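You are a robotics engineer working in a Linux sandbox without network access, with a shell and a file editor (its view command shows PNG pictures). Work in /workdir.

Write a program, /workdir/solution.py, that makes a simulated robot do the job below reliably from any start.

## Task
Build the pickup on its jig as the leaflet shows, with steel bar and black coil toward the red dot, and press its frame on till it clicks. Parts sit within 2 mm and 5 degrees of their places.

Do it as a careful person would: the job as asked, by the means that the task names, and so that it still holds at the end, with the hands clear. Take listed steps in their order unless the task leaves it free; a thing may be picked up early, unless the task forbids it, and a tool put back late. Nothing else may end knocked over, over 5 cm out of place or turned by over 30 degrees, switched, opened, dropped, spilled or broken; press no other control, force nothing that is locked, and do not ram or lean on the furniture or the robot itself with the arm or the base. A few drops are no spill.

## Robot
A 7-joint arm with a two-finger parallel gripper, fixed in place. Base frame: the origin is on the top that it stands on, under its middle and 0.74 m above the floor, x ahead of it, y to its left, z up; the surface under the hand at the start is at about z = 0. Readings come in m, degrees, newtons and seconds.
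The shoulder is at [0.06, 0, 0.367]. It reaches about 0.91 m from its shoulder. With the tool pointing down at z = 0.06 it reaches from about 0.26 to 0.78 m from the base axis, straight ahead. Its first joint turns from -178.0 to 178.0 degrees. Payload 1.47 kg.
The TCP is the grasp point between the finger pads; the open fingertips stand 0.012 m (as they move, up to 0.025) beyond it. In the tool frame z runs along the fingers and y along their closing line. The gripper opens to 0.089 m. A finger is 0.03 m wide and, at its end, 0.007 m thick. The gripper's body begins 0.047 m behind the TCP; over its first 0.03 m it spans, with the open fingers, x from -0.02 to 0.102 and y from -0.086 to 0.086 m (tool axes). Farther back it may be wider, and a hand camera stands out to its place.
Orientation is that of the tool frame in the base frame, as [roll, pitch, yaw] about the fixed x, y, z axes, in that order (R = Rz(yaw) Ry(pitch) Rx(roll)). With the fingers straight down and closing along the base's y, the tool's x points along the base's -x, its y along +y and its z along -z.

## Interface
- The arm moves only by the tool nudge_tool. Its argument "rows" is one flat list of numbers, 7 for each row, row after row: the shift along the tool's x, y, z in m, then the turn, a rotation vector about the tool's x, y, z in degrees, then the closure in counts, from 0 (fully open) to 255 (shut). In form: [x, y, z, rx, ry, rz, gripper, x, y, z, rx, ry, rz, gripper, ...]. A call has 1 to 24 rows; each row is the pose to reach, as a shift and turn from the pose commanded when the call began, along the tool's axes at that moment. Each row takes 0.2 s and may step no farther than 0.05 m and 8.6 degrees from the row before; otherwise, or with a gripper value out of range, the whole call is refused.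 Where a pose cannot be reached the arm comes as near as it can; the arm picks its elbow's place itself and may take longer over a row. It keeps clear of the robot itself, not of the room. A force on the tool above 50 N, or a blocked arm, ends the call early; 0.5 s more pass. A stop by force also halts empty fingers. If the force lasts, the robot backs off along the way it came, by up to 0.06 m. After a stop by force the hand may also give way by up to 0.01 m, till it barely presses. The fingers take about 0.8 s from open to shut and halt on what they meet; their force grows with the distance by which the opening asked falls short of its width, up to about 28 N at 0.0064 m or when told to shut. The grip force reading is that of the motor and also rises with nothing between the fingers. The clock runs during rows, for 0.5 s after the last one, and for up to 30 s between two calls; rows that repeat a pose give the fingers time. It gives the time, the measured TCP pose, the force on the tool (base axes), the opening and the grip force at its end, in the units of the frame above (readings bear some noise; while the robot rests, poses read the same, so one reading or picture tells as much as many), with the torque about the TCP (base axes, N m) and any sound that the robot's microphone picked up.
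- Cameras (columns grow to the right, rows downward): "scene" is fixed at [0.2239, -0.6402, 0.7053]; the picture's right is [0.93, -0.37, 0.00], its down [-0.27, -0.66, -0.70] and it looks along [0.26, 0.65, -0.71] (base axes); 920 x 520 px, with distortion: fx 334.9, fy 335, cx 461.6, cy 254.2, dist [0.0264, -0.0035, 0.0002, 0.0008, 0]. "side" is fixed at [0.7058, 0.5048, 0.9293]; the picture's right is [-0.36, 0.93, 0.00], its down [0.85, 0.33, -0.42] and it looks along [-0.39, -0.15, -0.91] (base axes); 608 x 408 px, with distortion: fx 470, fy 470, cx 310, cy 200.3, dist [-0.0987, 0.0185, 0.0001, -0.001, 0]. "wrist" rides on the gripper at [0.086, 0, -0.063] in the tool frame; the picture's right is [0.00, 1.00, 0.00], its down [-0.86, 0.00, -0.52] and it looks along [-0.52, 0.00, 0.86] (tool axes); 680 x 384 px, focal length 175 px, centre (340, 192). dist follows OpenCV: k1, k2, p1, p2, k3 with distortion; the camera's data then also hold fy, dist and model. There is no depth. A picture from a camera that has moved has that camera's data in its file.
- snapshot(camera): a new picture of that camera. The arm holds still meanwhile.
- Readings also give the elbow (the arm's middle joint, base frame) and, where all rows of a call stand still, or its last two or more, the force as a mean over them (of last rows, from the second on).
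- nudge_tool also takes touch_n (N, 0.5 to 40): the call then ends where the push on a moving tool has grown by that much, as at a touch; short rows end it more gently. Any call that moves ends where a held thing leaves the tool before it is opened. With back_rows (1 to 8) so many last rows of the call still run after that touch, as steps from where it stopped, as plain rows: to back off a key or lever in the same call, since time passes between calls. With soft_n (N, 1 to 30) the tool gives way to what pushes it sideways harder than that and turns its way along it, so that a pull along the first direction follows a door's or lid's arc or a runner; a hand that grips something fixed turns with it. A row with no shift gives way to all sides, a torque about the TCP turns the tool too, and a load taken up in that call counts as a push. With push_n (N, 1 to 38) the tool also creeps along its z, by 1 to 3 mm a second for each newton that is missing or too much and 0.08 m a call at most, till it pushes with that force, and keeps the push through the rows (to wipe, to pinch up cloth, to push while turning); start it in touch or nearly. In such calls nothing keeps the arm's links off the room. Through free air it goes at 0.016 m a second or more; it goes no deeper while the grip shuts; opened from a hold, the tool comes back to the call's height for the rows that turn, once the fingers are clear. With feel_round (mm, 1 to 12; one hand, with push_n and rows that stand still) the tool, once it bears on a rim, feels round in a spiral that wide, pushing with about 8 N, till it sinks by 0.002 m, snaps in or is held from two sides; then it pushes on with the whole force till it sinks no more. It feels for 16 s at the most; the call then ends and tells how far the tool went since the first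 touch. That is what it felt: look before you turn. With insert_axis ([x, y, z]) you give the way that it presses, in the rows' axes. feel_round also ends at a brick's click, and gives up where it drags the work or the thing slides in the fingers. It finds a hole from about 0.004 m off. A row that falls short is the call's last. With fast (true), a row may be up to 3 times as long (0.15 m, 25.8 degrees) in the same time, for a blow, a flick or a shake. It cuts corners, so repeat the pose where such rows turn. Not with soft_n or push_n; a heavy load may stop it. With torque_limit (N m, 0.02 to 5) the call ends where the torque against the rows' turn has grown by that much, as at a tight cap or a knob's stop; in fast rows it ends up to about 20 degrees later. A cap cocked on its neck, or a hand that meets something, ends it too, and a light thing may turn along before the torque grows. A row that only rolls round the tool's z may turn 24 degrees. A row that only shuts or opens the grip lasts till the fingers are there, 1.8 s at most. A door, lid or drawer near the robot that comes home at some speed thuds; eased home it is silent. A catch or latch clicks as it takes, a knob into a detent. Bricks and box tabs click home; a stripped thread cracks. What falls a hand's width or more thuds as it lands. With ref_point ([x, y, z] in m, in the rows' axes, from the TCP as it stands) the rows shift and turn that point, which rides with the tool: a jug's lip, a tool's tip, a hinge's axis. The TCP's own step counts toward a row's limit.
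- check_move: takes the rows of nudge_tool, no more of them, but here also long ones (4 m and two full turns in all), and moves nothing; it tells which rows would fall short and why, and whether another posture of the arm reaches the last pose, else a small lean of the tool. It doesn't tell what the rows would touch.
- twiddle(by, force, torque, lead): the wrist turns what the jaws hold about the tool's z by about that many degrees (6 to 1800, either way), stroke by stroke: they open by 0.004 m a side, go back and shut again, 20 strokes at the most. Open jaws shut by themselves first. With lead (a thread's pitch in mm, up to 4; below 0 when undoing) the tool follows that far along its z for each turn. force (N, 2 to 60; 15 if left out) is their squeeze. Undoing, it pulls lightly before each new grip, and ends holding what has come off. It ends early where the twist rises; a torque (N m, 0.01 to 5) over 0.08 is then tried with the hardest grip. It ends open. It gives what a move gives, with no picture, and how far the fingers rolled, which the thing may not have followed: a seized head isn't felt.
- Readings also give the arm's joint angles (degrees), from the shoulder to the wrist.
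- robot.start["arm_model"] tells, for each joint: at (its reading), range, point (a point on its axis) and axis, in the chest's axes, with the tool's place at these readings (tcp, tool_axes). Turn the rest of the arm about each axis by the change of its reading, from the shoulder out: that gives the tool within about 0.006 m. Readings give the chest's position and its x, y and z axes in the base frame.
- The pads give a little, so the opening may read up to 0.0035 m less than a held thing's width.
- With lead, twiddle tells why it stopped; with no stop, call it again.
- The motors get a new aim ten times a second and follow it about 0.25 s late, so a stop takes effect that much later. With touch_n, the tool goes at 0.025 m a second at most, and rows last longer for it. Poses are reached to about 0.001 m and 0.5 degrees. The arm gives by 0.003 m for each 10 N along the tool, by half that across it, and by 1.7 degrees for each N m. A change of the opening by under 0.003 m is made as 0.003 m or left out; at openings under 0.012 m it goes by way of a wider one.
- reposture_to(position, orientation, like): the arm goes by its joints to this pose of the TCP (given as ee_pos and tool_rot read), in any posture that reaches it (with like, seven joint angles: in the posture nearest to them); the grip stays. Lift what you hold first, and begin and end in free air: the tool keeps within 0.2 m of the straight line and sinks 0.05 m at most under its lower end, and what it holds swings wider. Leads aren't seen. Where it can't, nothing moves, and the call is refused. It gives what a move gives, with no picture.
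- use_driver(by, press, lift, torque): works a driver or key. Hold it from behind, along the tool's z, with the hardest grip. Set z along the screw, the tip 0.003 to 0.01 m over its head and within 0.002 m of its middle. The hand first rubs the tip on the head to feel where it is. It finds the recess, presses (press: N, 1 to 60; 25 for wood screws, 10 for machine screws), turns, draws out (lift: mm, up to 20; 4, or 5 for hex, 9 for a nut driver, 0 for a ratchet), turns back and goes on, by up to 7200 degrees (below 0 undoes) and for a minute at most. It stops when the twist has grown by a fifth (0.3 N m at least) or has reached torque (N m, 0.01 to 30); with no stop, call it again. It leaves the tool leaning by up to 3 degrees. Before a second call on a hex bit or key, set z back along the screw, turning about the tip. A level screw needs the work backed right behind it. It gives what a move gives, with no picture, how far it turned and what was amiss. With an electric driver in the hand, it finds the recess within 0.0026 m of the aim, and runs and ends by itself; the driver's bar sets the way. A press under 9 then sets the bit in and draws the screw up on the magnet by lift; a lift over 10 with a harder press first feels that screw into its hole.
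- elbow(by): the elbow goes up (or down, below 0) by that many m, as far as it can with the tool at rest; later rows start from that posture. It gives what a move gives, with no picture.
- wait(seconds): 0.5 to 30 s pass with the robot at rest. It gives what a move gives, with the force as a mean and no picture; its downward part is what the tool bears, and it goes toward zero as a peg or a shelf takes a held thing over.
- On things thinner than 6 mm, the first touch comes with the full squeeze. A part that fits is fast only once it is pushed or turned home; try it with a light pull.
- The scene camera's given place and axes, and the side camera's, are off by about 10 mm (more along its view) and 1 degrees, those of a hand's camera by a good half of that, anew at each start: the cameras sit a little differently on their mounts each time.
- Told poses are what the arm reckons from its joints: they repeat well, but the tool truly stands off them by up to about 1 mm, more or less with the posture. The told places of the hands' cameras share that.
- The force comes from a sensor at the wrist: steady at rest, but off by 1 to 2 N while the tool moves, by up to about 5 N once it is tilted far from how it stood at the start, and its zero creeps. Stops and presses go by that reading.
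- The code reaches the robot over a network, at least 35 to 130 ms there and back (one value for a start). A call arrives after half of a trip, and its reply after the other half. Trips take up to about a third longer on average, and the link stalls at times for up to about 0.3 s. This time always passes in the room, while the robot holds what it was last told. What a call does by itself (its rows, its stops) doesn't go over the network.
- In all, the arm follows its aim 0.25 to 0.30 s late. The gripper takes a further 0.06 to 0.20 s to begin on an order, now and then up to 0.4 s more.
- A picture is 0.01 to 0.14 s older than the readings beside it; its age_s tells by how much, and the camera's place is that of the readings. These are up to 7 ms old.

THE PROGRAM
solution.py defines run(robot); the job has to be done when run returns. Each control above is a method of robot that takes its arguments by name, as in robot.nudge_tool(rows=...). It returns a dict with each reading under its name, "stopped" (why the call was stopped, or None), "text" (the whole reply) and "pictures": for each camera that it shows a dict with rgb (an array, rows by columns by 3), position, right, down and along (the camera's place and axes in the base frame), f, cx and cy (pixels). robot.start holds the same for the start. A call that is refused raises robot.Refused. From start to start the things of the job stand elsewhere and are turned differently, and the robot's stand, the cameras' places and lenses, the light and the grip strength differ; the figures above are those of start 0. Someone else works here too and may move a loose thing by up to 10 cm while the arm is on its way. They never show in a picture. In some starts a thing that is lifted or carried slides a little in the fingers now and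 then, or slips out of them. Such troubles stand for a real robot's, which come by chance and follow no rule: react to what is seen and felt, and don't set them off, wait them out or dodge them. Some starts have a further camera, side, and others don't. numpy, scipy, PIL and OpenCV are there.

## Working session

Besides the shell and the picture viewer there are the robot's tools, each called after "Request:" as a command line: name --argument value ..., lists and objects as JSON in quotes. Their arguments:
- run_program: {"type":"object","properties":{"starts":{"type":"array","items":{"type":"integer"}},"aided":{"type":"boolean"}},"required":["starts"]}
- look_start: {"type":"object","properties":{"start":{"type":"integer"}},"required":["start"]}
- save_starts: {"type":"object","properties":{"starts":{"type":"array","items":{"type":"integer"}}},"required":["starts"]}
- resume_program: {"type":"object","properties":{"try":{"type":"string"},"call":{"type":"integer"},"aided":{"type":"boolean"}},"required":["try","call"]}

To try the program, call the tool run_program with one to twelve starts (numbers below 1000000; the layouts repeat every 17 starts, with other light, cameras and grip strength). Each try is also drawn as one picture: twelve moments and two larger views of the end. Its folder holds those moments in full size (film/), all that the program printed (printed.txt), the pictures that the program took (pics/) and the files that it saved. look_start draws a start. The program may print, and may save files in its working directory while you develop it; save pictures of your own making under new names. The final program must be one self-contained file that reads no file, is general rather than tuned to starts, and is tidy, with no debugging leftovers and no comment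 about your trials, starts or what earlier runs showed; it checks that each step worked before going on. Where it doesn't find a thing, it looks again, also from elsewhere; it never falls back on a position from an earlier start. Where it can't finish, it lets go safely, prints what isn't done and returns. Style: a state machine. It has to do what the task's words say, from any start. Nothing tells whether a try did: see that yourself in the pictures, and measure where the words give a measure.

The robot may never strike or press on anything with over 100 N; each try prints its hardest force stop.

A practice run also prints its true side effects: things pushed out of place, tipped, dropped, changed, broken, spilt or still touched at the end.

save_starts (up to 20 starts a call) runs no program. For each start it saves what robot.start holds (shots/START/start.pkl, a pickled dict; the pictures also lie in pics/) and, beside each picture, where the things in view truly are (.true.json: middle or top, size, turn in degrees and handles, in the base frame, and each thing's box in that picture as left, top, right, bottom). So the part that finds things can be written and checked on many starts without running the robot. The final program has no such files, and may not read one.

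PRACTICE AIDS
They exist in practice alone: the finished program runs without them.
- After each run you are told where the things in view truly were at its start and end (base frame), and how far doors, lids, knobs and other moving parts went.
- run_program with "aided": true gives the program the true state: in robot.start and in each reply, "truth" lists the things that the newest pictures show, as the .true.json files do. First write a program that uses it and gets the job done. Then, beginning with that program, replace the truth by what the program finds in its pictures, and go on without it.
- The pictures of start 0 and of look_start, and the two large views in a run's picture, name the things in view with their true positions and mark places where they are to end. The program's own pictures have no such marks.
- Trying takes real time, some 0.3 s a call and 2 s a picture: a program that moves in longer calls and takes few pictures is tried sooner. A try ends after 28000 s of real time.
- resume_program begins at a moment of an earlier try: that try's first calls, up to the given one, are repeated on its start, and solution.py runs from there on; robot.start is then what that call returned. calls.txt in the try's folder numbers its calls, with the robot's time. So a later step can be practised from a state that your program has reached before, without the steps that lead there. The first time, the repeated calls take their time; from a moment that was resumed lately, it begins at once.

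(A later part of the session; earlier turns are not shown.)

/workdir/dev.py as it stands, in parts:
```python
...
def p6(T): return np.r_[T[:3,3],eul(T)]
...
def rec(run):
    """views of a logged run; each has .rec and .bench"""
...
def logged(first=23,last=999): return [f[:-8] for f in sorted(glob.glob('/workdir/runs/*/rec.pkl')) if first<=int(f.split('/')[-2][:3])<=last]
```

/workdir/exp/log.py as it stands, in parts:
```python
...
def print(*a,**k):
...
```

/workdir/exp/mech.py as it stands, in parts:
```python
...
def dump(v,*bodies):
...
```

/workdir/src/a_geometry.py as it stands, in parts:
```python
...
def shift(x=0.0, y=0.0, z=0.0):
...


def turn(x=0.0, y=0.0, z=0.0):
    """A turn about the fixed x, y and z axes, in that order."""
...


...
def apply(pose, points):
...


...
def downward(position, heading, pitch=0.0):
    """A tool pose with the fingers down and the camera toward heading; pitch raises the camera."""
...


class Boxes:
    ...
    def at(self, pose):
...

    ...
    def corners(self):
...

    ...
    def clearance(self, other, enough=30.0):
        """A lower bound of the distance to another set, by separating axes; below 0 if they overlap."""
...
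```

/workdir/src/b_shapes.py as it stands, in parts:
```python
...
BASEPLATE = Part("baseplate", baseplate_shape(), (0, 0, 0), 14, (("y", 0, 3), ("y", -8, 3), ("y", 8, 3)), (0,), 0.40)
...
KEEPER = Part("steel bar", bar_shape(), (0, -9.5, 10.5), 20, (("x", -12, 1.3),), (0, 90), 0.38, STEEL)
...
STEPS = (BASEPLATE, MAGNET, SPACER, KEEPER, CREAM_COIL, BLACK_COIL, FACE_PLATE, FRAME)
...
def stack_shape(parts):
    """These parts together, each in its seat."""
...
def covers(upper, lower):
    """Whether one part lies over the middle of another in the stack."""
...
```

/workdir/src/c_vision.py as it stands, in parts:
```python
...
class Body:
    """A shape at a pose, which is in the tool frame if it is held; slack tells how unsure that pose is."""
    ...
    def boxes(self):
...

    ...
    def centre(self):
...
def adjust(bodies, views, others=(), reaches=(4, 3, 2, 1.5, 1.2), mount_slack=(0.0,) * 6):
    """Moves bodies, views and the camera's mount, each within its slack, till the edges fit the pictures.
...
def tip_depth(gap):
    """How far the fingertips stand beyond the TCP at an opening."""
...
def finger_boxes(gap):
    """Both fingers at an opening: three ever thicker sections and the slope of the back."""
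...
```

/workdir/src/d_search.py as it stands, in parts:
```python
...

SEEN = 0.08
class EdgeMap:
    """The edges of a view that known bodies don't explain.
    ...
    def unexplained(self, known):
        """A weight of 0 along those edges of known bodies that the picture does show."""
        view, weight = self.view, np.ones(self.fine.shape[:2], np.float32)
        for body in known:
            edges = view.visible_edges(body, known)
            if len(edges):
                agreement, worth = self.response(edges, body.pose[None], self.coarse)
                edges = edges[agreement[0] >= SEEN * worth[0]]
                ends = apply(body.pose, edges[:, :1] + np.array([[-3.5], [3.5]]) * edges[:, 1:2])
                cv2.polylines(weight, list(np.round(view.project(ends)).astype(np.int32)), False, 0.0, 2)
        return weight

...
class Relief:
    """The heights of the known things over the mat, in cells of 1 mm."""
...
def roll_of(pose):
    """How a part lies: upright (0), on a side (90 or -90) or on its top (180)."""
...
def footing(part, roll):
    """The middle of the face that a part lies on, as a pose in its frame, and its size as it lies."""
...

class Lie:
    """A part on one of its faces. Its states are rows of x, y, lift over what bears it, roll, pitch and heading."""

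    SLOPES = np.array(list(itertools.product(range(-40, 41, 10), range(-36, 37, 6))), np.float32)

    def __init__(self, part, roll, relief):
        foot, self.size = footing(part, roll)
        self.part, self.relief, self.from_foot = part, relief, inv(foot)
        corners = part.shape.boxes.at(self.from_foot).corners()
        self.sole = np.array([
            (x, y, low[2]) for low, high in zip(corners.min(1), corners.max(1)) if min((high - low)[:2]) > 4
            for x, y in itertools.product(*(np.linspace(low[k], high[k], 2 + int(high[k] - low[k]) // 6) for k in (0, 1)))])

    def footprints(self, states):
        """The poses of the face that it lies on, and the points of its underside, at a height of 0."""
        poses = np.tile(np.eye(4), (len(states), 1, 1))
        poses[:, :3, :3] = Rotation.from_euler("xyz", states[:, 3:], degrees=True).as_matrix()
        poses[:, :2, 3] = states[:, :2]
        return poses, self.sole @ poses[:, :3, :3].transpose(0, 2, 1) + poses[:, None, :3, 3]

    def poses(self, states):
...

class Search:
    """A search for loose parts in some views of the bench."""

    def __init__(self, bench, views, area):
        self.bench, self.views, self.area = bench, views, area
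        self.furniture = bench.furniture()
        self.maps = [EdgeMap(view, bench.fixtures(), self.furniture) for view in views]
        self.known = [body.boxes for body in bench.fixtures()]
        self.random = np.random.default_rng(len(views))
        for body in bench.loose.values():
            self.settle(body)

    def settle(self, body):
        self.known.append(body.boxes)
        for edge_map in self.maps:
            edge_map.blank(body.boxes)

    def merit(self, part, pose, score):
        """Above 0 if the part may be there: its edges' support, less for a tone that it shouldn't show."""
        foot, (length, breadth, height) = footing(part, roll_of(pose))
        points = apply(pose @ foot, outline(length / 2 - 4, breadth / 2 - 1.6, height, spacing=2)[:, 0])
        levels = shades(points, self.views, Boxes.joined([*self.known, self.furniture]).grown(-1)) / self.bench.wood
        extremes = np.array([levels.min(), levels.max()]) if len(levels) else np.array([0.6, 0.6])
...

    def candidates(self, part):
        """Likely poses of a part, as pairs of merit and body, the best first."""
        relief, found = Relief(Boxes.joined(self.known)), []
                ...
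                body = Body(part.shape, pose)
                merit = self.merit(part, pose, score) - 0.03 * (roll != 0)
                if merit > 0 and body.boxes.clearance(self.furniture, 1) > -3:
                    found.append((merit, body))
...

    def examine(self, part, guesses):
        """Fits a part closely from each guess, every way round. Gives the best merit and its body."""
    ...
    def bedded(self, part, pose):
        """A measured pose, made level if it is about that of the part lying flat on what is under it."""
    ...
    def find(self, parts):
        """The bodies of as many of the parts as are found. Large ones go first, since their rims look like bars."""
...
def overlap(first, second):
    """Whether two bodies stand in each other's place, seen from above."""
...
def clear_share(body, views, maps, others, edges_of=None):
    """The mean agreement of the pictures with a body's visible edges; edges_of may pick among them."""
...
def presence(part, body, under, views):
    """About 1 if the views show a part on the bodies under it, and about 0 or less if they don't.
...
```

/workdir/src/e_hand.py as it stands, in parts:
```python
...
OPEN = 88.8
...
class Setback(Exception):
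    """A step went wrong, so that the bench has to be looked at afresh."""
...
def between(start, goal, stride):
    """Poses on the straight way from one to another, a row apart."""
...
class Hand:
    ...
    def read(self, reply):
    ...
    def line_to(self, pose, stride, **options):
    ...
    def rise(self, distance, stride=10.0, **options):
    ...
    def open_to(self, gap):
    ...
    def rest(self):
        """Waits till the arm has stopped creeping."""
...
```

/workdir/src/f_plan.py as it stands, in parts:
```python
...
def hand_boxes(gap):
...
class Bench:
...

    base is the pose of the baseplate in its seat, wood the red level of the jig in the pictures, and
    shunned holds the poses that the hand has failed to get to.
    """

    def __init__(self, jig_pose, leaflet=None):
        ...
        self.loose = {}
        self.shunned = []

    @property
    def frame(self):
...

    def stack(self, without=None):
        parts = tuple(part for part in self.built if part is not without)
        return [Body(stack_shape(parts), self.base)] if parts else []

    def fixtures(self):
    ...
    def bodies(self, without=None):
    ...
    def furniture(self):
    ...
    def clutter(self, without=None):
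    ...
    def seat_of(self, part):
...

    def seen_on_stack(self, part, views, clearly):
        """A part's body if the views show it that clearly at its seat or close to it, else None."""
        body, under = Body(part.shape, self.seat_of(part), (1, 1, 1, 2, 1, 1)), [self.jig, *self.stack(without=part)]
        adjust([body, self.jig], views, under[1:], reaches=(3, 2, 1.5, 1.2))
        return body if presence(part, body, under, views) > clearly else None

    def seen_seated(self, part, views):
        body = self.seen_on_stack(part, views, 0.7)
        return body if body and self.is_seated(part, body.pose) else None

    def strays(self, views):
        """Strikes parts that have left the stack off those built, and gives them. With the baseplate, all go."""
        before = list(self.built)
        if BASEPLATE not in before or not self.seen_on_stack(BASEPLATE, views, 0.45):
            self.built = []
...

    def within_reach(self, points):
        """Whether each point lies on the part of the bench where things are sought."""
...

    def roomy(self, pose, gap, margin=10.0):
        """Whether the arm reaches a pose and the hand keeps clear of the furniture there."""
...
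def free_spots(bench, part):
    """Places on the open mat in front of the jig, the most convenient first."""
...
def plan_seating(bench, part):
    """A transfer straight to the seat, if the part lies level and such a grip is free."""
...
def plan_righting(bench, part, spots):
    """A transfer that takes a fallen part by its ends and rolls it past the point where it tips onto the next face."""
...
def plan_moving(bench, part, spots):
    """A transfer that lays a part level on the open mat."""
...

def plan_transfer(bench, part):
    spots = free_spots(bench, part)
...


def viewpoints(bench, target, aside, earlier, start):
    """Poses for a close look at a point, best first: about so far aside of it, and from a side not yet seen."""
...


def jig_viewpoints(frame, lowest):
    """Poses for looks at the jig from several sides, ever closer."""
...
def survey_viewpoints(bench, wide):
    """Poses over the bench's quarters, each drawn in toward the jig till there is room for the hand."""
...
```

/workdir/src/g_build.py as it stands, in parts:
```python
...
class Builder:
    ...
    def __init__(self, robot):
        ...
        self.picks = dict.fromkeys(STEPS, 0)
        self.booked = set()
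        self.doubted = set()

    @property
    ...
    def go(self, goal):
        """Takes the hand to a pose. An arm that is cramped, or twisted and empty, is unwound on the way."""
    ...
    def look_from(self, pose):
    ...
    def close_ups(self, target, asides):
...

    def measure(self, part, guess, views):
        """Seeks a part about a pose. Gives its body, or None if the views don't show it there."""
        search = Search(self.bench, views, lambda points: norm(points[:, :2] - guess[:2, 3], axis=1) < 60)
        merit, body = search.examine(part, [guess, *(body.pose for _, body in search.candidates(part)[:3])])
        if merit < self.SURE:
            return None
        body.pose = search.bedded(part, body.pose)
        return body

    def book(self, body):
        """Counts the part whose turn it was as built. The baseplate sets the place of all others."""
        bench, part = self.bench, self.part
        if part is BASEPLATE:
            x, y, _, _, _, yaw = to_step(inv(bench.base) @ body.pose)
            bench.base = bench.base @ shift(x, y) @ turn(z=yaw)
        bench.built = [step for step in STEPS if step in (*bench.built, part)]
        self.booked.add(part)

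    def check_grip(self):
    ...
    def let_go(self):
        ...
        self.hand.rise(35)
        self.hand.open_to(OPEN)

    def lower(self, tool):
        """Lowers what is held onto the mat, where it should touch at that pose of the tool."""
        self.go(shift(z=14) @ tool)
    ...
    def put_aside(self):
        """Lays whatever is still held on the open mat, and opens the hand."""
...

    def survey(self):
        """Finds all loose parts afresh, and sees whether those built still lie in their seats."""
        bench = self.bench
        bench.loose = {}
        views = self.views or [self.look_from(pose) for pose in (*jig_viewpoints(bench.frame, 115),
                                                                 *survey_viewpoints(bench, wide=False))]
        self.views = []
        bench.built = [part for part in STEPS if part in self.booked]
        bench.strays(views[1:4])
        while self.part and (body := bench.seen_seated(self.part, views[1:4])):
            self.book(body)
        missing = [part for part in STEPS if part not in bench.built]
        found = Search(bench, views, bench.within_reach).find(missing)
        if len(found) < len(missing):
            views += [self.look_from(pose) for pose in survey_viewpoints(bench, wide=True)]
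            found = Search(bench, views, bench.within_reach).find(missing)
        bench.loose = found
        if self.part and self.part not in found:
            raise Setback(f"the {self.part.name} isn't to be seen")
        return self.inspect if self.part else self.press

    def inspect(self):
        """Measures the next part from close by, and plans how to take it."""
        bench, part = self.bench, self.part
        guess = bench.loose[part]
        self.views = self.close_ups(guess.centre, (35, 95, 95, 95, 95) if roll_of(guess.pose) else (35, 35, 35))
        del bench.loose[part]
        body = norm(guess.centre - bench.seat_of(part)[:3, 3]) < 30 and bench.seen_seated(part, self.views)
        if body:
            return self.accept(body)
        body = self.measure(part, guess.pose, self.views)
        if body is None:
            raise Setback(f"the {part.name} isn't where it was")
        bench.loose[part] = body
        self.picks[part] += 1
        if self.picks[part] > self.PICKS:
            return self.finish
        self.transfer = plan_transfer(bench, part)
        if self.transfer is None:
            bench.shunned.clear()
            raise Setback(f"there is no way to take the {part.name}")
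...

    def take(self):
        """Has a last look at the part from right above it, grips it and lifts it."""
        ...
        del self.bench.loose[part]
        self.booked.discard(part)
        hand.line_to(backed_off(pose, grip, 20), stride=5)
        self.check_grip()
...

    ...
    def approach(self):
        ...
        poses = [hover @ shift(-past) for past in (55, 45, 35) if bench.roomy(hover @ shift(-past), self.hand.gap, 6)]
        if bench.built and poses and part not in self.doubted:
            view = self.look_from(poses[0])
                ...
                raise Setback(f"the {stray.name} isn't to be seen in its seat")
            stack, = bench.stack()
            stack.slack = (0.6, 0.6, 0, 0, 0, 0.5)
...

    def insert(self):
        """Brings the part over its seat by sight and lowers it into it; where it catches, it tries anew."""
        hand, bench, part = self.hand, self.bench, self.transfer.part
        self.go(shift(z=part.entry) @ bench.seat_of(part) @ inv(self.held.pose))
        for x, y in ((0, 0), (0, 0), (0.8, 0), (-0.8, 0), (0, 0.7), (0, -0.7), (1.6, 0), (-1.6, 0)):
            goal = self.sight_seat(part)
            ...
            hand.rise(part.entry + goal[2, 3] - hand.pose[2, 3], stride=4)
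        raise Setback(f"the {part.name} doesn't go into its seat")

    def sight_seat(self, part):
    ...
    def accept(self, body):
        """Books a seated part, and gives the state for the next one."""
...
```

```bash
cd /workdir && export OMP_NUM_THREADS=1 && python3 - <<'E'
p='src/d_search.py'; s=open(p).read()
s=s.replace('''    def candidates(self, part):
        """Likely poses of a part, as pairs of merit and body, the best first."""''','''    def candidates(self, part, least=0.0):
        """Likely poses of a part, as pairs of merit and body, the best first."""''')
s=s.replace("if merit > 0 and body.boxes","if merit > least and body.boxes")
open(p,'w').write(s)
E
cat > ev9.py <<'E'
"""close-up scores: true parts against phantoms on the stack and parts taken for their neighbours"""
from dev import *
from multiprocessing import Pool
import re,time,warnings,collections; warnings.simplefilter('ignore'); cv2.setNumThreads(1)
def score(b,W,part,c,guess=()):
    s=Search(b,W,lambda q:norm(q[:,:2]-c[:2],axis=1)<60)
    m,body=s.examine(part,[*guess,*(x.pose for _,x in s.candidates(part,-0.35)[:3])])
    if body is None: return -1,-1,None
    cs=clear_share(body,W,s.maps,b.bodies())
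    return round(float(m),2),round(float(s.merit(part,body.pose,0.7*cs)),2),p6(inv(b.frame)@body.pose).round().astype(int).tolist()
def job(d):
    V=rec(d); out=[]; n=0; seen=set()
    while n<len(V)-2:
        st=V[n].rec['state']; k=n
        while k<len(V) and V[k].rec['state']==st: k+=1
        b=V[n].bench
        if st=='check' and len(b.built)<7 and k-n==2 and len(b.built) not in seen:
            seen.add(len(b.built)); b.built.append(STEPS[len(b.built)]); part=STEPS[len(b.built)]
            out.append(('neg',part.name,*score(b,V[n:k],part,b.frame[:3,3]),d[14:],n))
        if st=='inspect' and k-n>=3 and k<len(V) and V[k].rec['state']=='take':
            part=STEPS[len(b.built)] if len(b.built)<8 else None
            if part in b.loose:
                g=b.loose.pop(part)
                if norm(g.centre[:2]-b.frame[:2,3])<115 or part is KEEPER: out.append(('pos',part.name,*score(b,V[n:k],part,g.centre,[g.pose]),d[14:],n))
        n=k
    return out
if __name__=='__main__':
    D=collections.defaultdict(list)
    with Pool(2) as P:
        for o in P.map(job,logged(34,36),1):
            for r in o: D[r[:2]].append(r[2:])
    pickle.dump(D,open('ev9.pkl','wb'))
    for k in sorted(D):
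        sg=-1 if k[0]=='neg' else 1
        print(k,len(D[k]),'plain',sorted((x[0] for x in D[k]),key=lambda x:sg*x)[:5],'clear',sorted((x[1] for x in D[k]),key=lambda x:sg*x)[:5])
E
time python3 ev9.py
```

```text
('neg', 'black coil') 32 plain [-0.07, -0.07, -0.1, -0.1, -0.1] clear [0.14, 0.11, 0.06, 0.03, 0.02]
('neg', 'cream coil') 34 plain [-0.05, -0.08, -0.08, -0.09, -0.1] clear [-0.04, -0.07, -0.07, -0.07, -0.08]
('neg', 'face plate') 31 plain [-0.04, -0.09, -0.1, -0.1, -0.13] clear [-0.04, -0.06, -0.07, -0.09, -0.1]
('neg', 'frame') 31 plain [-0.11, -0.11, -0.15, -0.17, -0.18] clear [-0.1, -0.1, -0.1, -0.11, -0.13]
('neg', 'magnet') 35 plain [0.08, 0.0, -0.01, -0.04, -0.07] clear [0.26, 0.19, 0.05, -0.03, -0.07]
('neg', 'spacer') 35 plain [0.05, -0.05, -0.07, -0.08, -0.1] clear [0.02, 0.01, -0.04, -0.04, -0.05]
('neg', 'steel bar') 31 plain [0.12, 0.09, 0.04, 0.01, -0.03] clear [0.11, 0.11, 0.02, 0.01, -0.01]
('pos', 'baseplate') 1 plain [0.2] clear [-0.02]
('pos', 'black coil') 6 plain [0.3, 0.62, 0.65, 0.7, 0.72] clear [0.52, 0.6, 0.73, 0.79, 0.83]
('pos', 'cream coil') 10 plain [0.65, 0.67, 0.68, 0.76, 0.77] clear [0.56, 0.58, 0.59, 0.6, 0.63]
('pos', 'face plate') 3 plain [0.58, 0.58, 0.78] clear [0.46, 0.47, 0.69]
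('pos', 'frame') 3 plain [0.46, 0.73, 0.75] clear [0.28, 0.36, 0.49]
('pos', 'magnet') 22 plain [0.36, 0.42, 0.47, 0.49, 0.5] clear [0.16, 0.17, 0.21, 0.21, 0.21]
('pos', 'spacer') 3 plain [0.74, 0.75, 0.83] clear [0.5, 0.54, 0.57]
('pos', 'steel bar') 53 plain [0.26, 0.27, 0.33, 0.37, 0.39] clear [0.15, 0.17, 0.2, 0.22, 0.26]
real	2m28.190s
user	4m11.675s
sys	0m10.325s
```

```bash
cd /workdir && grep -B34 -A26 "doesn't go into" runs/026_start56/log.txt | cut -c1-150 | grep -v "stop stopped"; for p in magnet spacer "steel bar"; do cat runs/0{26,34,35,36}_*/log.txt | grep "seated? $p" | sed 's/.*\[//; s/\]//' | python3 -c "
import sys,numpy as np
A=np.array([[float(x) for x in l.split()] for l in sys.stdin]); A[:,5]=(A[:,5]+90)%180-90; A[:,3]=(A[:,3]+90)%180-90; print(len(A),A.mean(0).round(2),A.std(0).round(2),np.abs(A).max(0).round(1))"; done
```

```text
   SHORT ['out of reach, approached as far as the arm can: row 1 (row 1: joint 7 at its end (1 is at the shoulder); short by 0.004 m and 4.0 degrees)'
   SHORT ['out of reach, approached as far as the arm can: row 1 (row 1: joint 7 at its end (1 is at the shoulder); short by 0.004 m and 4.0 degrees)'
   SHORT ['out of reach, approached as far as the arm can: row 1 (row 1: joint 7 at its end (1 is at the shoulder); short by 0.004 m and 4.0 degrees)'
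   SHORT ['out of reach, approached as far as the arm can: row 1 (row 1: joint 7 at its end (1 is at the shoulder); short by 0.004 m and 4.0 degrees)'
   insert [-3.  -3.8 16. ] [0.1 0.1 1.2]
   in hand 1.63 [-0.  0. -0.] [-0.2 -0.2  0.2] base [ 0.6 -0.4 -0.1]
   SHORT ['out of reach, approached as far as the arm can: row 1 (row 1: joint 7 at its end (1 is at the shoulder); short by 0.004 m and 4.0 degrees)'
   SHORT ['out of reach, approached as far as the arm can: row 1 (row 1: joint 7 at its end (1 is at the shoulder); short by 0.005 m and 4.0 degrees)'
   SHORT ['out of reach, approached as far as the arm can: row 1 (row 1: joint 7 at its end (1 is at the shoulder); short by 0.005 m and 4.0 degrees)'
   SHORT ['out of reach, approached as far as the arm can: row 1 (row 1: joint 7 at its end (1 is at the shoulder); short by 0.005 m and 4.0 degrees)'
   insert [-2.6 -3.3 16. ] [ 0.3 -0.2  1.5]
   in hand 1.63 [-0. -0.  0.] [ 0.  -0.2  0.2] base [ 0.6 -0.4 -0.1]
   SHORT ['out of reach, approached as far as the arm can: row 1 (row 1: joint 7 at its end (1 is at the shoulder); short by 0.005 m and 5.0 degrees)'
   SHORT ['out of reach, approached as far as the arm can: row 1 (row 1: joint 7 at its end (1 is at the shoulder); short by 0.004 m and 4.0 degrees)'
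   SHORT ['out of reach, approached as far as the arm can: row 1 (row 1: joint 7 at its end (1 is at the shoulder); short by 0.005 m and 4.0 degrees)'
   SHORT ['out of reach, approached as far as the arm can: row 1 (row 1: joint 7 at its end (1 is at the shoulder); short by 0.005 m and 4.0 degrees)'
   insert [-2.4 -3.9 16.1] [-0.1 -0.2  1.6]
   in hand 1.63 [-0. -0.  0.] [-0.  -0.3  0.2] base [ 0.6 -0.4 -0.1]
   SHORT ['out of reach, approached as far as the arm can: row 1 (row 1: joint 7 at its end (1 is at the shoulder); short by 0.009 m and 5.0 degrees)'
   SHORT ['out of reach, approached as far as the arm can: row 1 (row 1: joint 7 at its end (1 is at the shoulder); short by 0.007 m and 4.0 degrees)'
   SHORT ['out of reach, approached as far as the arm can: row 1 (row 1: joint 7 at its end (1 is at the shoulder); short by 0.007 m and 4.0 degrees)'
   SHORT ['out of reach, approached as far as the arm can: row 1 (row 1: joint 7 at its end (1 is at the shoulder); short by 0.006 m and 4.0 degrees)'
   insert [-1.4 -3.9 16. ] [-0.1  0.   1.5]
   in hand 1.6 [ 0.  -0.  -0.1] [-0.1 -0.2  0.2] base [ 0.6 -0.4 -0.1]
   SHORT ['out of reach, approached as far as the arm can: row 1 (row 1: joint 7 at its end (1 is at the shoulder); short by 0.004 m and 4.0 degrees)'
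   SHORT ['out of reach, approached as far as the arm can: row 1 (row 1: joint 7 at its end (1 is at the shoulder); short by 0.003 m and 4.0 degrees)'
   SHORT ['out of reach, approached as far as the arm can: row 1 (row 1: joint 7 at its end (1 is at the shoulder); short by 0.004 m and 5.0 degrees)'
   SHORT ['out of reach, approached as far as the arm can: row 1 (row 1: joint 7 at its end (1 is at the shoulder); short by 0.004 m and 5.0 degrees)'
   insert [-1.2 -3.7 15.4] [-0.2  0.3  0.9]
!! Setback in 'insert': the steel bar doesn't go into its seat
[702.4s c522 v63] recover steel bar q [ -94   75   80  140   91  -69 -176]
   SHORT ['out of reach, approached as far as the arm can: row 2 (row 2: joint 7 at its end (1 is at the shoulder); short by 0.029 m and 1.0 degrees)'
[714.4s c530 v63] survey steel bar q [ -97   84   91  141   93  -83 -176]
   SHORT ['out of reach, approached as far as the arm can: row 10 (row 10: joint 6, 7 at its end (1 is at the shoulder); short by 0.009 m and 9.0 degr
   SHORT ['out of reach, approached as far as the arm can: row 1 (row 1: joint 6, 7 at its end (1 is at the shoulder); short by 0.011 m and 0.0 degree
   SHORT ['out of reach, approached as far as the arm can: row 1 (row 1: joint 6, 7 at its end (1 is at the shoulder); short by 0.031 m and 0.0 degree
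   SHORT ['out of reach, approached as far as the arm can: row 1 (row 1: joint 6, 7 at its end (1 is at the shoulder); short by 0.042 m and 0.0 degree
   presence spacer 1.26
   presence magnet 1.09
   presence steel bar 0.45
   seated? steel bar True [-0.1  0.2 -0.7 -3.7  1.1  0.6]
   presence cream coil -0.66
   found cream coil:[-70, -168, 0, 3, -1, 162] black coil:[11, -131, 0, -1, 0, -35] face plate:[170, -90, 16, 0, -1, 0] frame:[-63, 132, 0, 0, 0, -158
[767.8s c574 v75] inspect cream coil q [ -99   90   98  148   96  -94 -175]
!! Setback in 'inspect': it found no way there; nothing moved
[777.3s c576 v75] recover cream coil q [ -90   50  137  129  127  -79 -121]
[779.4s c578 v75] survey cream coil q [ -90   50  137  129  127  -79 -121]
   SHORT ['out of reach, approached as far as the arm can: row 10 (row 10: joint 6, 7 at its end (1 is at the shoulder); short by 0.009 m and 9.0 degr
   SHORT ['out of reach, approached as far as the arm can: row 1 (row 1: joint 6, 7 at its end (1 is at the shoulder); short by 0.014 m and 0.0 degree
   SHORT ['out of reach, approached as far as the arm can: row 1 (row 1: joint 6, 7 at its end (1 is at the shoulder); short by 0.031 m and 0.0 degree
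   SHORT ['out of reach, approached as far as the arm can: row 1 (row 1: joint 6, 7 at its end (1 is at the shoulder); short by 0.042 m and 0.0 degree
   presence steel bar 0.43
   presence spacer 1.28
   presence magnet 0.95
   presence cream coil -0.66
55 [0.71 0.13 0.79 0.62 0.17 0.34] [0.32 0.32 0.63 0.85 0.43 0.35] [1.3 0.9 2.3 2.9 1.8 1.1]
46 [ 0.21 -0.28 -0.82  0.07  0.1  -0.  ] [0.38 0.34 0.25 1.08 0.25 0.29] [1.1 1.2 1.2 2.9 0.7 0.8]
47 [ 0.22  0.07 -0.63 -0.35 -0.07  0.07] [0.28 0.4  0.21 1.78 0.46 0.2 ] [0.7 1.  1.  5.  1.1 0.6]
```

```bash
cd /workdir && grep -A4 "seated? .* False" runs/0{26,34,35,36}_*/log.txt | cut -c6-150 | grep -v presence | head -70
```

```text
026_start60/log.txt:   seated? magnet False [ 0.9 -0.1  2.   0.2 -0.2  0.4]
026_start60/log.txt-[284.6s c208 v32] inspect magnet q [ 140   -5 -114  168  -22   11   47]
026_start60/log.txt-   seated? magnet True [-0.2  0.2 -0.4  1.5 -0.1  0.1]
026_start60/log.txt-[309.0s c224 v35] inspect spacer q [ 10   9  16 157 -10  14 -44]

034_start67/log.txt:   seated? magnet False [0.8 0.6 2.3 0.  0.1 0.4]
034_start67/log.txt-[438.1s c328 v51] inspect magnet q [ 42  27 -16 128  16  27  13]
034_start67/log.txt-   seated? magnet True [-0.   0.3 -0.1  0.   0.7  0.6]
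034_start67/log.txt-[451.6s c340 v54] inspect spacer q [ 58  44 -36 108  38  41 119]

034_start77/log.txt:   seated? magnet False [ 0.8 -0.3  1.4  0.9  0.5  0.2]
034_start77/log.txt-[284.0s c213 v32] inspect magnet q [ 59   3 -22 166   6  11  52]
034_start77/log.txt-   seated? magnet True [ 0.4 -0.3 -0.4  1.7 -0.   0.2]
034_start77/log.txt-[302.1s c226 v35] inspect spacer q [ 43   9 -13 158   8  14 -78]

035_start83/log.txt:   seated? magnet False [ 1.3  0.1  1.6  0.1 -0.1  1. ]
035_start83/log.txt-[352.4s c256 v40] inspect magnet q [  2   9   6 157  -2  14  10]
035_start83/log.txt-   seated? magnet True [ 0.4  0.2 -0.3  1.2  0.3  1. ]
035_start83/log.txt-[367.3s c267 v43] inspect spacer q [  8  17  -2 144   1  19  65]

035_start89/log.txt:   seated? black coil False [ 0.3  1.8 -0.6  4.5  0.2  0. ]
035_start89/log.txt-[700.0s c534 v80] inspect black coil q [  1  14  20 147 -13  20 132]
035_start89/log.txt-   unwind [-33   9  41 157 -20  17 -13] 
035_start89/log.txt-   unwound [  10  -21    0  123    0   78 -110] 0.0

036_start3/log.txt:   seated? magnet False [ 0.8  0.5  1.3  0.3  0.  -0.2]
036_start3/log.txt-[246.8s c195 v29] inspect magnet q [ 27  10 -10 155   5  16  13]
036_start3/log.txt-   seated? magnet True [ 0.1  0.5 -0.3  1.   0.8 -0.1]
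036_start3/log.txt-[263.2s c207 v32] inspect spacer q [ 31  18 -16 142  14  20  63]

036_start4/log.txt:   seated? magnet False [ 1.1 -0.1  1.5  0.1  0.5  1.1]
036_start4/log.txt-[838.1s c622 v104] inspect magnet q [  9   4   9 164  -3  12  21]
036_start4/log.txt-   seated? magnet True [ 0.3  0.2 -0.7  2.6  0.1  0.8]
036_start4/log.txt-[852.6s c633 v107] inspect spacer q [  7  12   8 151  -6  17 -38]

036_start5/log.txt:   seated? magnet False [ 0.8 -0.4  1.5  2.3 -0.  -0.2]
036_start5/log.txt-[625.2s c467 v80] inspect magnet q [-18   4   1 164  -1  11  64]
036_start5/log.txt-   seated? magnet True [ 0.1 -0.2 -0.3  1.4  0.1 -0.2]
036_start5/log.txt-[643.6s c480 v83] inspect spacer q [-31   9   5 157  -4  14 -42]

036_start9/log.txt:   seated? magnet False [ 1.3  0.3  1.6  0.8 -0.1  0.5]
036_start9/log.txt-[282.8s c214 v33] inspect magnet q [ 69   4 -30 166  10  11  48]
036_start9/log.txt-   seated? magnet True [ 0.6  0.6 -0.4  1.8 -0.1  0.1]
036_start9/log.txt-[301.4s c227 v36] inspect spacer q [ 50   9 -19 157  12  14 -60]
```

```bash
cd /workdir && python3 - <<'E'
p='src/d_search.py'; s=open(p).read()
s=s.replace("SEEN = 0.08\n","").replace("agreement[0] >= SEEN * worth[0]","agreement[0] >= 0.08 * worth[0]")
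old=s[s.index("        self.sole = np.array(["):s.index("    def footprints")]
s=s.replace(old,'''        self.sole = np.array([(x, y, low[2]) for low, high in zip(corners.min(1), corners.max(1))
                              for x, y in grid(low, high) if min((high - low)[:2]) > 4])

''')
s=s.replace('''class Lie:
''','''def grid(low, high):
    """Points that cover the rectangle between two corners, rim and all."""
    return itertools.product(*(np.linspace(low[k], high[k], 2 + int(high[k] - low[k]) // 6) for k in (0, 1)))


class Lie:
''')
old=s[s.index("class Search:"):s.index("    def settle(self, body):")]
s=s.replace(old,'''class Search:
    """A search for loose parts in some views of the bench.

    What other loose parts cover is left out, unless the parts may be piled on each other.
    """

    def __init__(self, bench, views, area, piled=False):
        self.bench, self.views, self.area = bench, views, area
        self.furniture = bench.furniture()
        bodies = bench.bodies() if piled else bench.fixtures()
        self.maps = [EdgeMap(view, bodies, self.furniture) for view in views]
        self.known = [body.boxes for body in bodies]
        self.random = np.random.default_rng(len(views))
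        for body in () if piled else bench.loose.values():
            self.settle(body)

''')
s=s.replace("merit = self.merit(part, pose, score) - 0.03 * (roll != 0)","merit = self.merit(part, pose, score) - 0.03 * (roll != 0) - 0.1 * self.bench.misses_at(part, body)")
open(p,'w').write(s)

p='src/f_plan.py'; s=open(p).read()
s=s.replace('''    base is the pose of the baseplate in its seat, wood the red level of the jig in the pictures, and
    shunned holds the poses that the hand has failed to get to.
''','''    base is the pose of the baseplate in its seat, and wood the red level of the jig in the pictures. shunned holds
    the poses that the hand has failed to get to, and misses the parts and places that a close look didn't bear out.
''')
s=s.replace('''        self.shunned = []
''','''        self.shunned = []
        self.misses = []
''')
old=s[s.index("    def strays(self, views):"):s.index("    def within_reach")]
s=s.replace(old,'''    def remaining(self, views):
        """The built parts but for those that the views show to have left the stack. With the baseplate, all go."""
        parts = list(self.built)
        if not parts or not self.seen_on_stack(BASEPLATE, views, 0.45):
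            return []
        for part in self.built[:0:-1]:
            if not any(covers(upper, part) for upper in parts):
                if not copy_with(self, built=parts).seen_on_stack(part, views, 0.36):
                    parts.remove(part)
        return parts

    def misses_at(self, part, body):
        return sum(missed is part and norm(place - body.centre) < 20 for missed, place in self.misses)

''')
# seen_on_stack takes the parts that lie in the stack
s=s.replace('''            if not any(covers(upper, part) for upper in parts):
                if not copy_with(self, built=parts).seen_on_stack(part, views, 0.36):
                    parts.remove(part)
''','''            if not any(covers(upper, part) for upper in parts) and not self.seen_on(parts, part, views, 0.36):
                parts.remove(part)
''').replace("not self.seen_on_stack(BASEPLATE, views, 0.45)","not self.seen_on(parts, BASEPLATE, views, 0.45)")
s=s.replace('''    def stack(self, without=None):
        parts = tuple(part for part in self.built if part is not without)
        return [Body(stack_shape(parts), self.base)] if parts else []
''','''    def stack(self, parts=None):
        """The built parts, or these parts, as one body in a list that is empty if there are none."""
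        parts = tuple(self.built if parts is None else parts)
        return [Body(stack_shape(parts), self.base)] if parts else []
''')
s=s.replace('''    def seen_on_stack(self, part, views, clearly):
        """A part's body if the views show it that clearly at its seat or close to it, else None."""
        body, under = Body(part.shape, self.seat_of(part), (1, 1, 1, 2, 1, 1)), [self.jig, *self.stack(without=part)]
''','''    def seen_on(self, stack, part, views, clearly):
        """A part's body if the views show it that clearly at its seat in a stack or close to it, else None."""
        body = Body(part.shape, self.seat_of(part), (1, 1, 1, 2, 1, 1))
        under = [self.jig, *self.stack(other for other in stack if other is not part)]
''')
s=s.replace("body = self.seen_on_stack(part, views, 0.7)","body = self.seen_on(self.built, part, views, 0.7)")
old=s[s.index("def plan_transfer(bench, part):"):s.index("def viewpoints(")]
s=s.replace(old,'''def plan_transfer(bench, part, to_seat):
    """The next transfer on a part's way to its seat, or else just out of the way; None if it can't be gripped."""
    spots, direct = free_spots(bench, part), None
    if to_seat:
        direct = plan_righting(bench, part, spots) if roll_of(bench.loose[part].pose) else plan_seating(bench, part)
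    return direct or plan_moving(bench, part, spots)


def find_obstacle(bench, part):
    """A loose part close beside this one that can be moved away, or None."""
    near = (other for other, body in bench.loose.items()
            if other is not part and body.boxes.clearance(bench.loose[part].boxes) < 10)
    return next((other for other in near if plan_transfer(bench, other, to_seat=False)), None)


def plan_dragging(bench, part):
    """The pose of shut fingers on top of a part, and the shift that drags it to the most even ground; or None."""
    body, around = bench.loose[part], bench.clutter(without=part)
    foot, (length, breadth, height) = footing(part, roll_of(body.pose))
    tools = [body.pose @ foot @ downward((x, y, height + tip_depth(0)), heading) for y, x, heading
             in itertools.product((0, -4, 4, -8, 8, -14, 14), (0, -15, 15), range(0, 360, 90))]
    tools = [tool for tool in tools if -1 < finger_boxes(0).at(tool).clearance(body.boxes) < 0.7 and bench.roomy(tool, 0)]
    half = np.array([length, breadth]) / 2 + 14
    surroundings = apply(body.pose @ foot, [(x, y, 0) for x, y in grid(-half, half)])
    relief, open_mat = Relief(around), apply(bench.frame, (50, -130, 0))
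    ways = [distance * turn(z=bearing)[:3, 0] for distance in (20, 45) for bearing in range(0, 360, 20)]
    ways.sort(key=lambda way: relief.under(surroundings + way).std() + 0.02 * norm(body.centre + way - open_mat))
    for way in ways:
        steps = between(np.eye(4), shift(*way), 5)
        if all(body.boxes.at(shift(z=1.5) @ step).clearance(around, 1) > -0.5 for step in steps):
            for tool in tools:
                if all(hand_boxes(0).at(step @ tool).clearance(around, 1) >= 1 for step in (shift(z=-1), *steps)):
                    return tool, shift(*way)
    return None


''')
open(p,'w').write(s)

p='src/g_build.py'; s=open(p).read()
s=s.replace('''        self.booked = set()
        self.doubted = set()
''','''        self.obstacle = None
        self.reviewed = False
''')
old=s[s.index("    def measure(self"):s.index("    def book(self")]
s=s.replace(old,'''    def measure(self, part, guess, views):
        """Seeks a part about a guessed body. Gives its body, or None if the views don't show it there.

        A faint look counts if the part has turned up at that place again and again.
        """
        bench = self.bench
        search = Search(bench, views, lambda points: norm(points[:, :2] - guess.centre[:2], axis=1) < 60,
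                        piled=any(overlap(guess, other) for other in bench.loose.values()))
        merit, body = search.examine(part, [guess.pose, *(body.pose for _, body in search.candidates(part)[:3])])
        if merit < self.SURE - 0.06 * min(bench.misses_at(part, body), 2):
            bench.misses.append((part, guess.centre))
            return None
        body.pose = search.bedded(part, body.pose)
        return body

''')
s=s.replace('''        self.booked.add(part)
''','''        self.reviewed = False
''')
old=s[s.index("    def survey(self):"):s.index("    def take(self):")]
s=s.replace(old,'''    def survey(self):
        """Finds all loose parts afresh. One that has fallen into its seat counts as built."""
        bench = self.bench
        bench.loose = {}
        views = self.views or [self.look_from(pose) for pose in (*jig_viewpoints(bench.frame, 115),
                                                                 *survey_viewpoints(bench, wide=False))]
        self.views = []
        while self.part and (body := bench.seen_seated(self.part, views[1:4])):
            self.book(body)
        missing = [part for part in STEPS if part not in bench.built]
        found = Search(bench, views, bench.within_reach).find(missing)
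        if len(found) < len(missing):
            views += [self.look_from(pose) for pose in survey_viewpoints(bench, wide=True)]
            found = Search(bench, views, bench.within_reach).find(missing)
        bench.loose = found
        if self.part and self.part not in found:
            faint = Search(bench, views, bench.within_reach, piled=True).candidates(self.part, least=-0.3)
            if not faint:
                raise Setback(f"the {self.part.name} isn't to be seen")
            found[self.part] = faint[0][1]
        return self.inspect if self.part else self.press

    def review(self):
        """Lays the held part aside and sees from several sides which of the built parts are still in the stack."""
        bench = self.bench
        self.put_aside()
        views = [self.look_from(pose) for pose in jig_viewpoints(bench.frame, 115)]
        bench.built = bench.remaining(views[1:])
        self.views = views + [self.look_from(pose) for pose in survey_viewpoints(bench, wide=False)]
        self.reviewed = True
        return self.survey

    def inspect(self):
        """Measures the next part, or one that is in its way, from close by, and plans how to take it."""
        bench, part = self.bench, self.obstacle or self.part
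        self.obstacle = None
        guess = bench.loose[part]
        self.views = self.close_ups(guess.centre, (35, 95, 95, 95, 95) if roll_of(guess.pose) else (35, 35, 35))
        del bench.loose[part]
        if part is self.part and norm(guess.centre - bench.seat_of(part)[:3, 3]) < 30:
            if body := bench.seen_seated(part, self.views):
                return self.accept(body)
        body = self.measure(part, guess, self.views)
        if body is None:
            raise Setback(f"the {part.name} isn't where it was")
        bench.loose[part] = body
        self.picks[part] += 1
        if self.picks[part] > self.PICKS:
            return self.finish
        self.transfer = plan_transfer(bench, part, to_seat=part is self.part)
        return self.take if self.transfer else self.loosen

    def loosen(self):
        """Makes room for the fingers: has a neighbour of the next part moved, or drags the part by its top."""
        hand, bench, part = self.hand, self.bench, self.part
        self.obstacle = find_obstacle(bench, part)
        if self.obstacle:
            return self.inspect
        plan = plan_dragging(bench, part)
        if plan is None:
            bench.shunned.clear()
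            raise Setback(f"there is no way to take the {part.name}")
        tool, way = plan
        hand.open_to(0)
        self.go(tool @ shift(z=-25))
        hand.settle(tool @ shift(z=-20))
        hand.line_to(tool @ shift(z=3), stride=1.5, touch_n=2)
        hand.rest()
        hand.line_to(way @ hand.aim, stride=2.5, push_n=4, soft_n=8)
        hand.rest()
        hand.rise(35)
        hand.open_to(OPEN)
        bench.loose[part].pose = way @ bench.loose[part].pose
        return self.inspect

''')
s=s.replace("        self.booked.discard(part)\n","")
old=s[s.index("        if bench.built and poses and part not in self.doubted:"):s.index("            stack, = bench.stack()")]
s=s.replace(old,'''        if bench.built and poses and not self.reviewed:
            view = self.look_from(poses[0])
            if bench.remaining([view]) != bench.built:
                return self.review
''')
s=s.replace('''        hand, bench, part = self.hand, self.bench, self.transfer.part
        self.go(shift(z=part.entry)''','''        hand, bench, part = self.hand, self.bench, self.transfer.part
        self.reviewed = False
        self.go(shift(z=part.entry)''')
s=s.replace('''        raise Setback(f"the {part.name} doesn't go into its seat")
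''','''        return self.review
''')
s=s.replace('''        self.hand.open_to(OPEN)
        self.views = []
        return self.restart
''','''        self.hand.open_to(OPEN)
        self.views, self.obstacle, self.reviewed = [], None, False
        return self.restart
''')
open(p,'w').write(s)
E
grep -n "reviewed" src/g_build.py
```

```text
28:        self.reviewed = False
103:        self.reviewed = False
214:        self.reviewed = True
297:        if bench.built and poses and not self.reviewed:
310:        self.reviewed = False
379:        self.views, self.obstacle, self.reviewed = [], None, False
```

```bash
cd /workdir && export OMP_NUM_THREADS=1 && python3 - <<'E'
p='src/g_build.py'; s=open(p).read()
s=s.replace('''        bench.built = [step for step in STEPS if step in (*bench.built, part)]
        self.reviewed = False
''','''        bench.built = [step for step in STEPS if step in (*bench.built, part)]
''')
open(p,'w').write(s)
E
cat > t9.py <<'E'
"""presence stats: seated (check, approach, survey) and absent"""
from dev import *
from multiprocessing import Pool
import collections,warnings; warnings.simplefilter('ignore'); cv2.setNumThreads(1)
def pres(b,stack,part,views):
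    body, under = Body(part.shape, b.seat_of(part), (1, 1, 1, 2, 1, 1)), [b.jig, *b.stack(p for p in stack if p is not part)]
    adjust([body, b.jig], views, under[1:], reaches=(3, 2, 1.5, 1.2))
    return round(float(presence(part, body, under, views)),2)
def job(d):
    V=rec(d); out=[]; tag=d[14:17]+'_'+d.split('start')[1]
    for n,v in enumerate(V):
        st=v.rec['state']; b=v.bench
        if st=='approach' and b.built:
            out.append(('appr base',len(b.built),pres(b,b.built,BASEPLATE,[v]),tag))
            top=b.built[-1]
            out.append(('appr top',top.name,pres(b,b.built,top,[v]),tag))
            nx=STEPS[len(b.built)]; out.append(('ABSENT appr',nx.name,pres(b,b.built,nx,[v]),tag))
        if st=='check' and V[n-1].rec['state']!='check' and n+2<len(V) and len(b.built)<8:
            p=STEPS[len(b.built)]; out.append(('check',p.name,pres(b,b.built,p,V[n:n+2]),tag))
            if len(b.built)<7: nx=STEPS[len(b.built)+1]; out.append(('ABSENT check',nx.name,pres(b,[*b.built,p],nx,V[n:n+2]),tag))
        if st=='survey' and V[n-1].rec['state']!='survey' and n+3<len(V) and len(b.built)>1 and int(d[14:17])<36:
            out.append(('surv base',len(b.built),pres(b,b.built,BASEPLATE,V[n+1:n+4]),tag))
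    b=V[16].bench
    if b and not b.built:
        for k in (1,2,4,6,7):
            out.append(('ABSENT empty base',k,pres(b,STEPS[:k],BASEPLATE,V[2:5]),tag)); out.append(('ABSENT empty top',k,pres(b,STEPS[:k],STEPS[k-1],V[2:5]),tag))
    return out
if __name__=='__main__':
    D=collections.defaultdict(list)
    with Pool(2) as P:
        for o in P.map(job,logged(26,26)+logged(34,35),1):
            for st,k,p,s in o: D[st,str(k)].append((p,s))
    for k in sorted(D):
        x=sorted(D[k],reverse='ABSENT' in k[0]); print(*k,len(x),'|',' '.join(f'{p}({s})' for p,s in x[:4]),'| med',x[len(x)//2][0])
E
time python3 t9.py
```

```text
ABSENT appr black coil 34 | 0.61(035_84) 0.56(035_81) 0.43(034_63) 0.42(035_83) | med -0.35
ABSENT appr cream coil 34 | -0.12(034_64) -0.13(034_77) -0.25(035_79) -0.31(026_46) | med -0.67
ABSENT appr face plate 35 | 0.42(035_91) 0.42(026_47) 0.08(034_70) 0.05(035_80) | med -0.21
ABSENT appr frame 34 | -0.12(035_89) -0.3(026_46) -0.31(035_92) -0.33(026_56) | med -0.6
ABSENT appr magnet 36 | 0.17(034_67) 0.16(035_82) 0.16(035_79) 0.13(035_88) | med 0.05
ABSENT appr spacer 36 | 0.23(035_78) 0.21(026_46) 0.17(026_61) 0.07(034_63) | med -0.18
ABSENT appr steel bar 36 | 0.35(034_64) 0.29(026_59) 0.22(034_65) 0.22(026_58) | med 0.1
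ABSENT check black coil 34 | -0.16(035_80) -0.31(034_66) -0.38(034_70) -0.4(035_92) | med -0.53
ABSENT check cream coil 35 | -0.19(034_65) -0.39(035_92) -0.46(026_46) -0.48(035_80) | med -0.69
ABSENT check face plate 34 | 0.33(035_92) 0.33(026_56) 0.31(035_80) 0.1(035_91) | med -0.24
ABSENT check frame 35 | -0.43(034_62) -0.5(034_65) -0.59(035_92) -0.59(035_79) | med -0.73
ABSENT check magnet 36 | 0.12(026_49) 0.08(035_83) 0.08(034_70) 0.07(034_77) | med -0.06
ABSENT check spacer 36 | 0.26(035_82) 0.26(034_67) 0.24(035_78) 0.19(034_66) | med 0.07
ABSENT check steel bar 33 | 0.28(035_91) 0.26(026_46) 0.19(026_47) 0.18(026_58) | med 0.09
ABSENT empty base 1 36 | 0.36(035_92) 0.3(026_47) 0.28(035_84) 0.28(035_83) | med -0.06
ABSENT empty base 2 36 | 0.41(035_84) 0.4(035_92) 0.38(026_47) 0.34(026_59) | med 0.22
ABSENT empty base 4 36 | 0.41(035_84) 0.4(035_92) 0.38(026_47) 0.32(026_59) | med 0.21
ABSENT empty base 6 36 | 0.74(035_92) 0.62(026_47) 0.59(035_84) 0.45(035_82) | med 0.29
ABSENT empty base 7 36 | 0.88(035_92) 0.72(035_84) 0.72(026_47) 0.53(026_46) | med 0.3
ABSENT empty top 1 36 | 0.36(035_92) 0.3(026_47) 0.29(035_84) 0.28(035_83) | med -0.06
ABSENT empty top 2 36 | 0.95(035_88) 0.95(035_81) 0.95(026_61) 0.95(026_54) | med 0.68
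ABSENT empty top 4 36 | 0.95(035_88) 0.95(035_81) 0.95(034_64) 0.95(026_61) | med 0.59
ABSENT empty top 6 36 | 0.32(035_82) 0.29(034_69) 0.23(034_65) 0.22(034_68) | med 0.0
ABSENT empty top 7 36 | 0.95(035_92) 0.94(035_91) 0.94(035_84) 0.93(035_89) | med 0.88
appr base 1 36 | 0.81(034_63) 0.84(035_92) 0.85(035_88) 0.86(026_49) | med 0.94
appr base 2 36 | 0.77(035_83) 0.79(034_63) 0.82(034_72) 0.89(034_67) | med 1.03
appr base 3 36 | 0.74(034_68) 0.87(035_80) 0.88(026_56) 0.92(026_52) | med 1.03
appr base 4 34 | 0.69(035_81) 0.71(035_92) 0.74(034_72) 0.77(034_68) | med 0.95
appr base 5 34 | 0.6(035_89) 0.61(034_72) 0.68(034_66) 0.69(034_63) | med 0.92
appr base 6 35 | 0.52(035_92) 0.66(035_86) 0.67(034_65) 0.69(034_68) | med 0.89
appr base 7 34 | 0.74(035_79) 0.78(035_91) 0.79(035_84) 0.8(035_80) | med 1.0
appr top baseplate 36 | 0.81(034_63) 0.84(035_92) 0.85(035_88) 0.86(026_49) | med 0.94
appr top black coil 35 | 1.59(026_60) 1.64(026_47) 1.65(026_61) 1.69(026_56) | med 1.87
appr top cream coil 34 | 1.33(035_83) 1.4(035_79) 1.42(026_61) 1.43(034_62) | med 1.64
appr top face plate 34 | 0.8(035_82) 0.84(026_46) 0.84(026_47) 0.84(026_50) | med 0.87
appr top magnet 36 | 0.85(026_48) 0.85(026_54) 0.85(026_56) 0.85(026_60) | med 0.9
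appr top spacer 36 | 1.25(034_68) 1.27(034_62) 1.29(026_52) 1.29(026_54) | med 1.48
appr top steel bar 34 | 0.53(035_89) 0.55(026_56) 0.56(035_81) 0.58(026_60) | med 0.9
check baseplate 36 | 0.84(034_63) 0.88(026_54) 0.89(026_56) 0.89(034_68) | med 1.0
check black coil 34 | 1.6(034_66) 1.61(026_50) 1.67(035_89) 1.7(026_59) | med 1.88
check cream coil 34 | 1.11(026_48) 1.16(026_60) 1.2(034_64) 1.23(034_67) | med 1.46
check face plate 35 | 0.03(034_62) 0.98(035_80) 1.02(035_89) 1.12(034_72) | med 1.42
check frame 1 | 1.41(026_48) | med 1.41
check magnet 36 | 1.19(035_84) 1.21(035_86) 1.22(034_69) 1.24(035_80) | med 1.35
check spacer 33 | 1.04(026_59) 1.15(026_46) 1.16(034_65) 1.19(026_54) | med 1.28
check steel bar 35 | 0.92(034_68) 0.95(035_79) 0.98(035_86) 0.99(034_65) | med 1.25
surv base 2 8 | 0.21(034_69) 0.21(034_69) 0.23(034_69) 0.89(026_49) | med 0.91
surv base 3 3 | 0.83(026_56) 0.95(034_66) 0.96(026_60) | med 0.95
surv base 5 4 | 0.85(034_63) 0.9(026_59) 0.92(034_64) 0.93(034_64) | med 0.92
surv base 6 2 | 0.84(035_86) 0.89(034_62) | med 0.89
surv base 7 4 | 0.84(026_56) 0.9(035_86) 0.93(034_66) 1.0(034_64) | med 0.93
surv base 8 1 | 0.96(026_48) | med 0.96
real	3m17.558s
user	4m58.772s
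sys	0m41.843s
```

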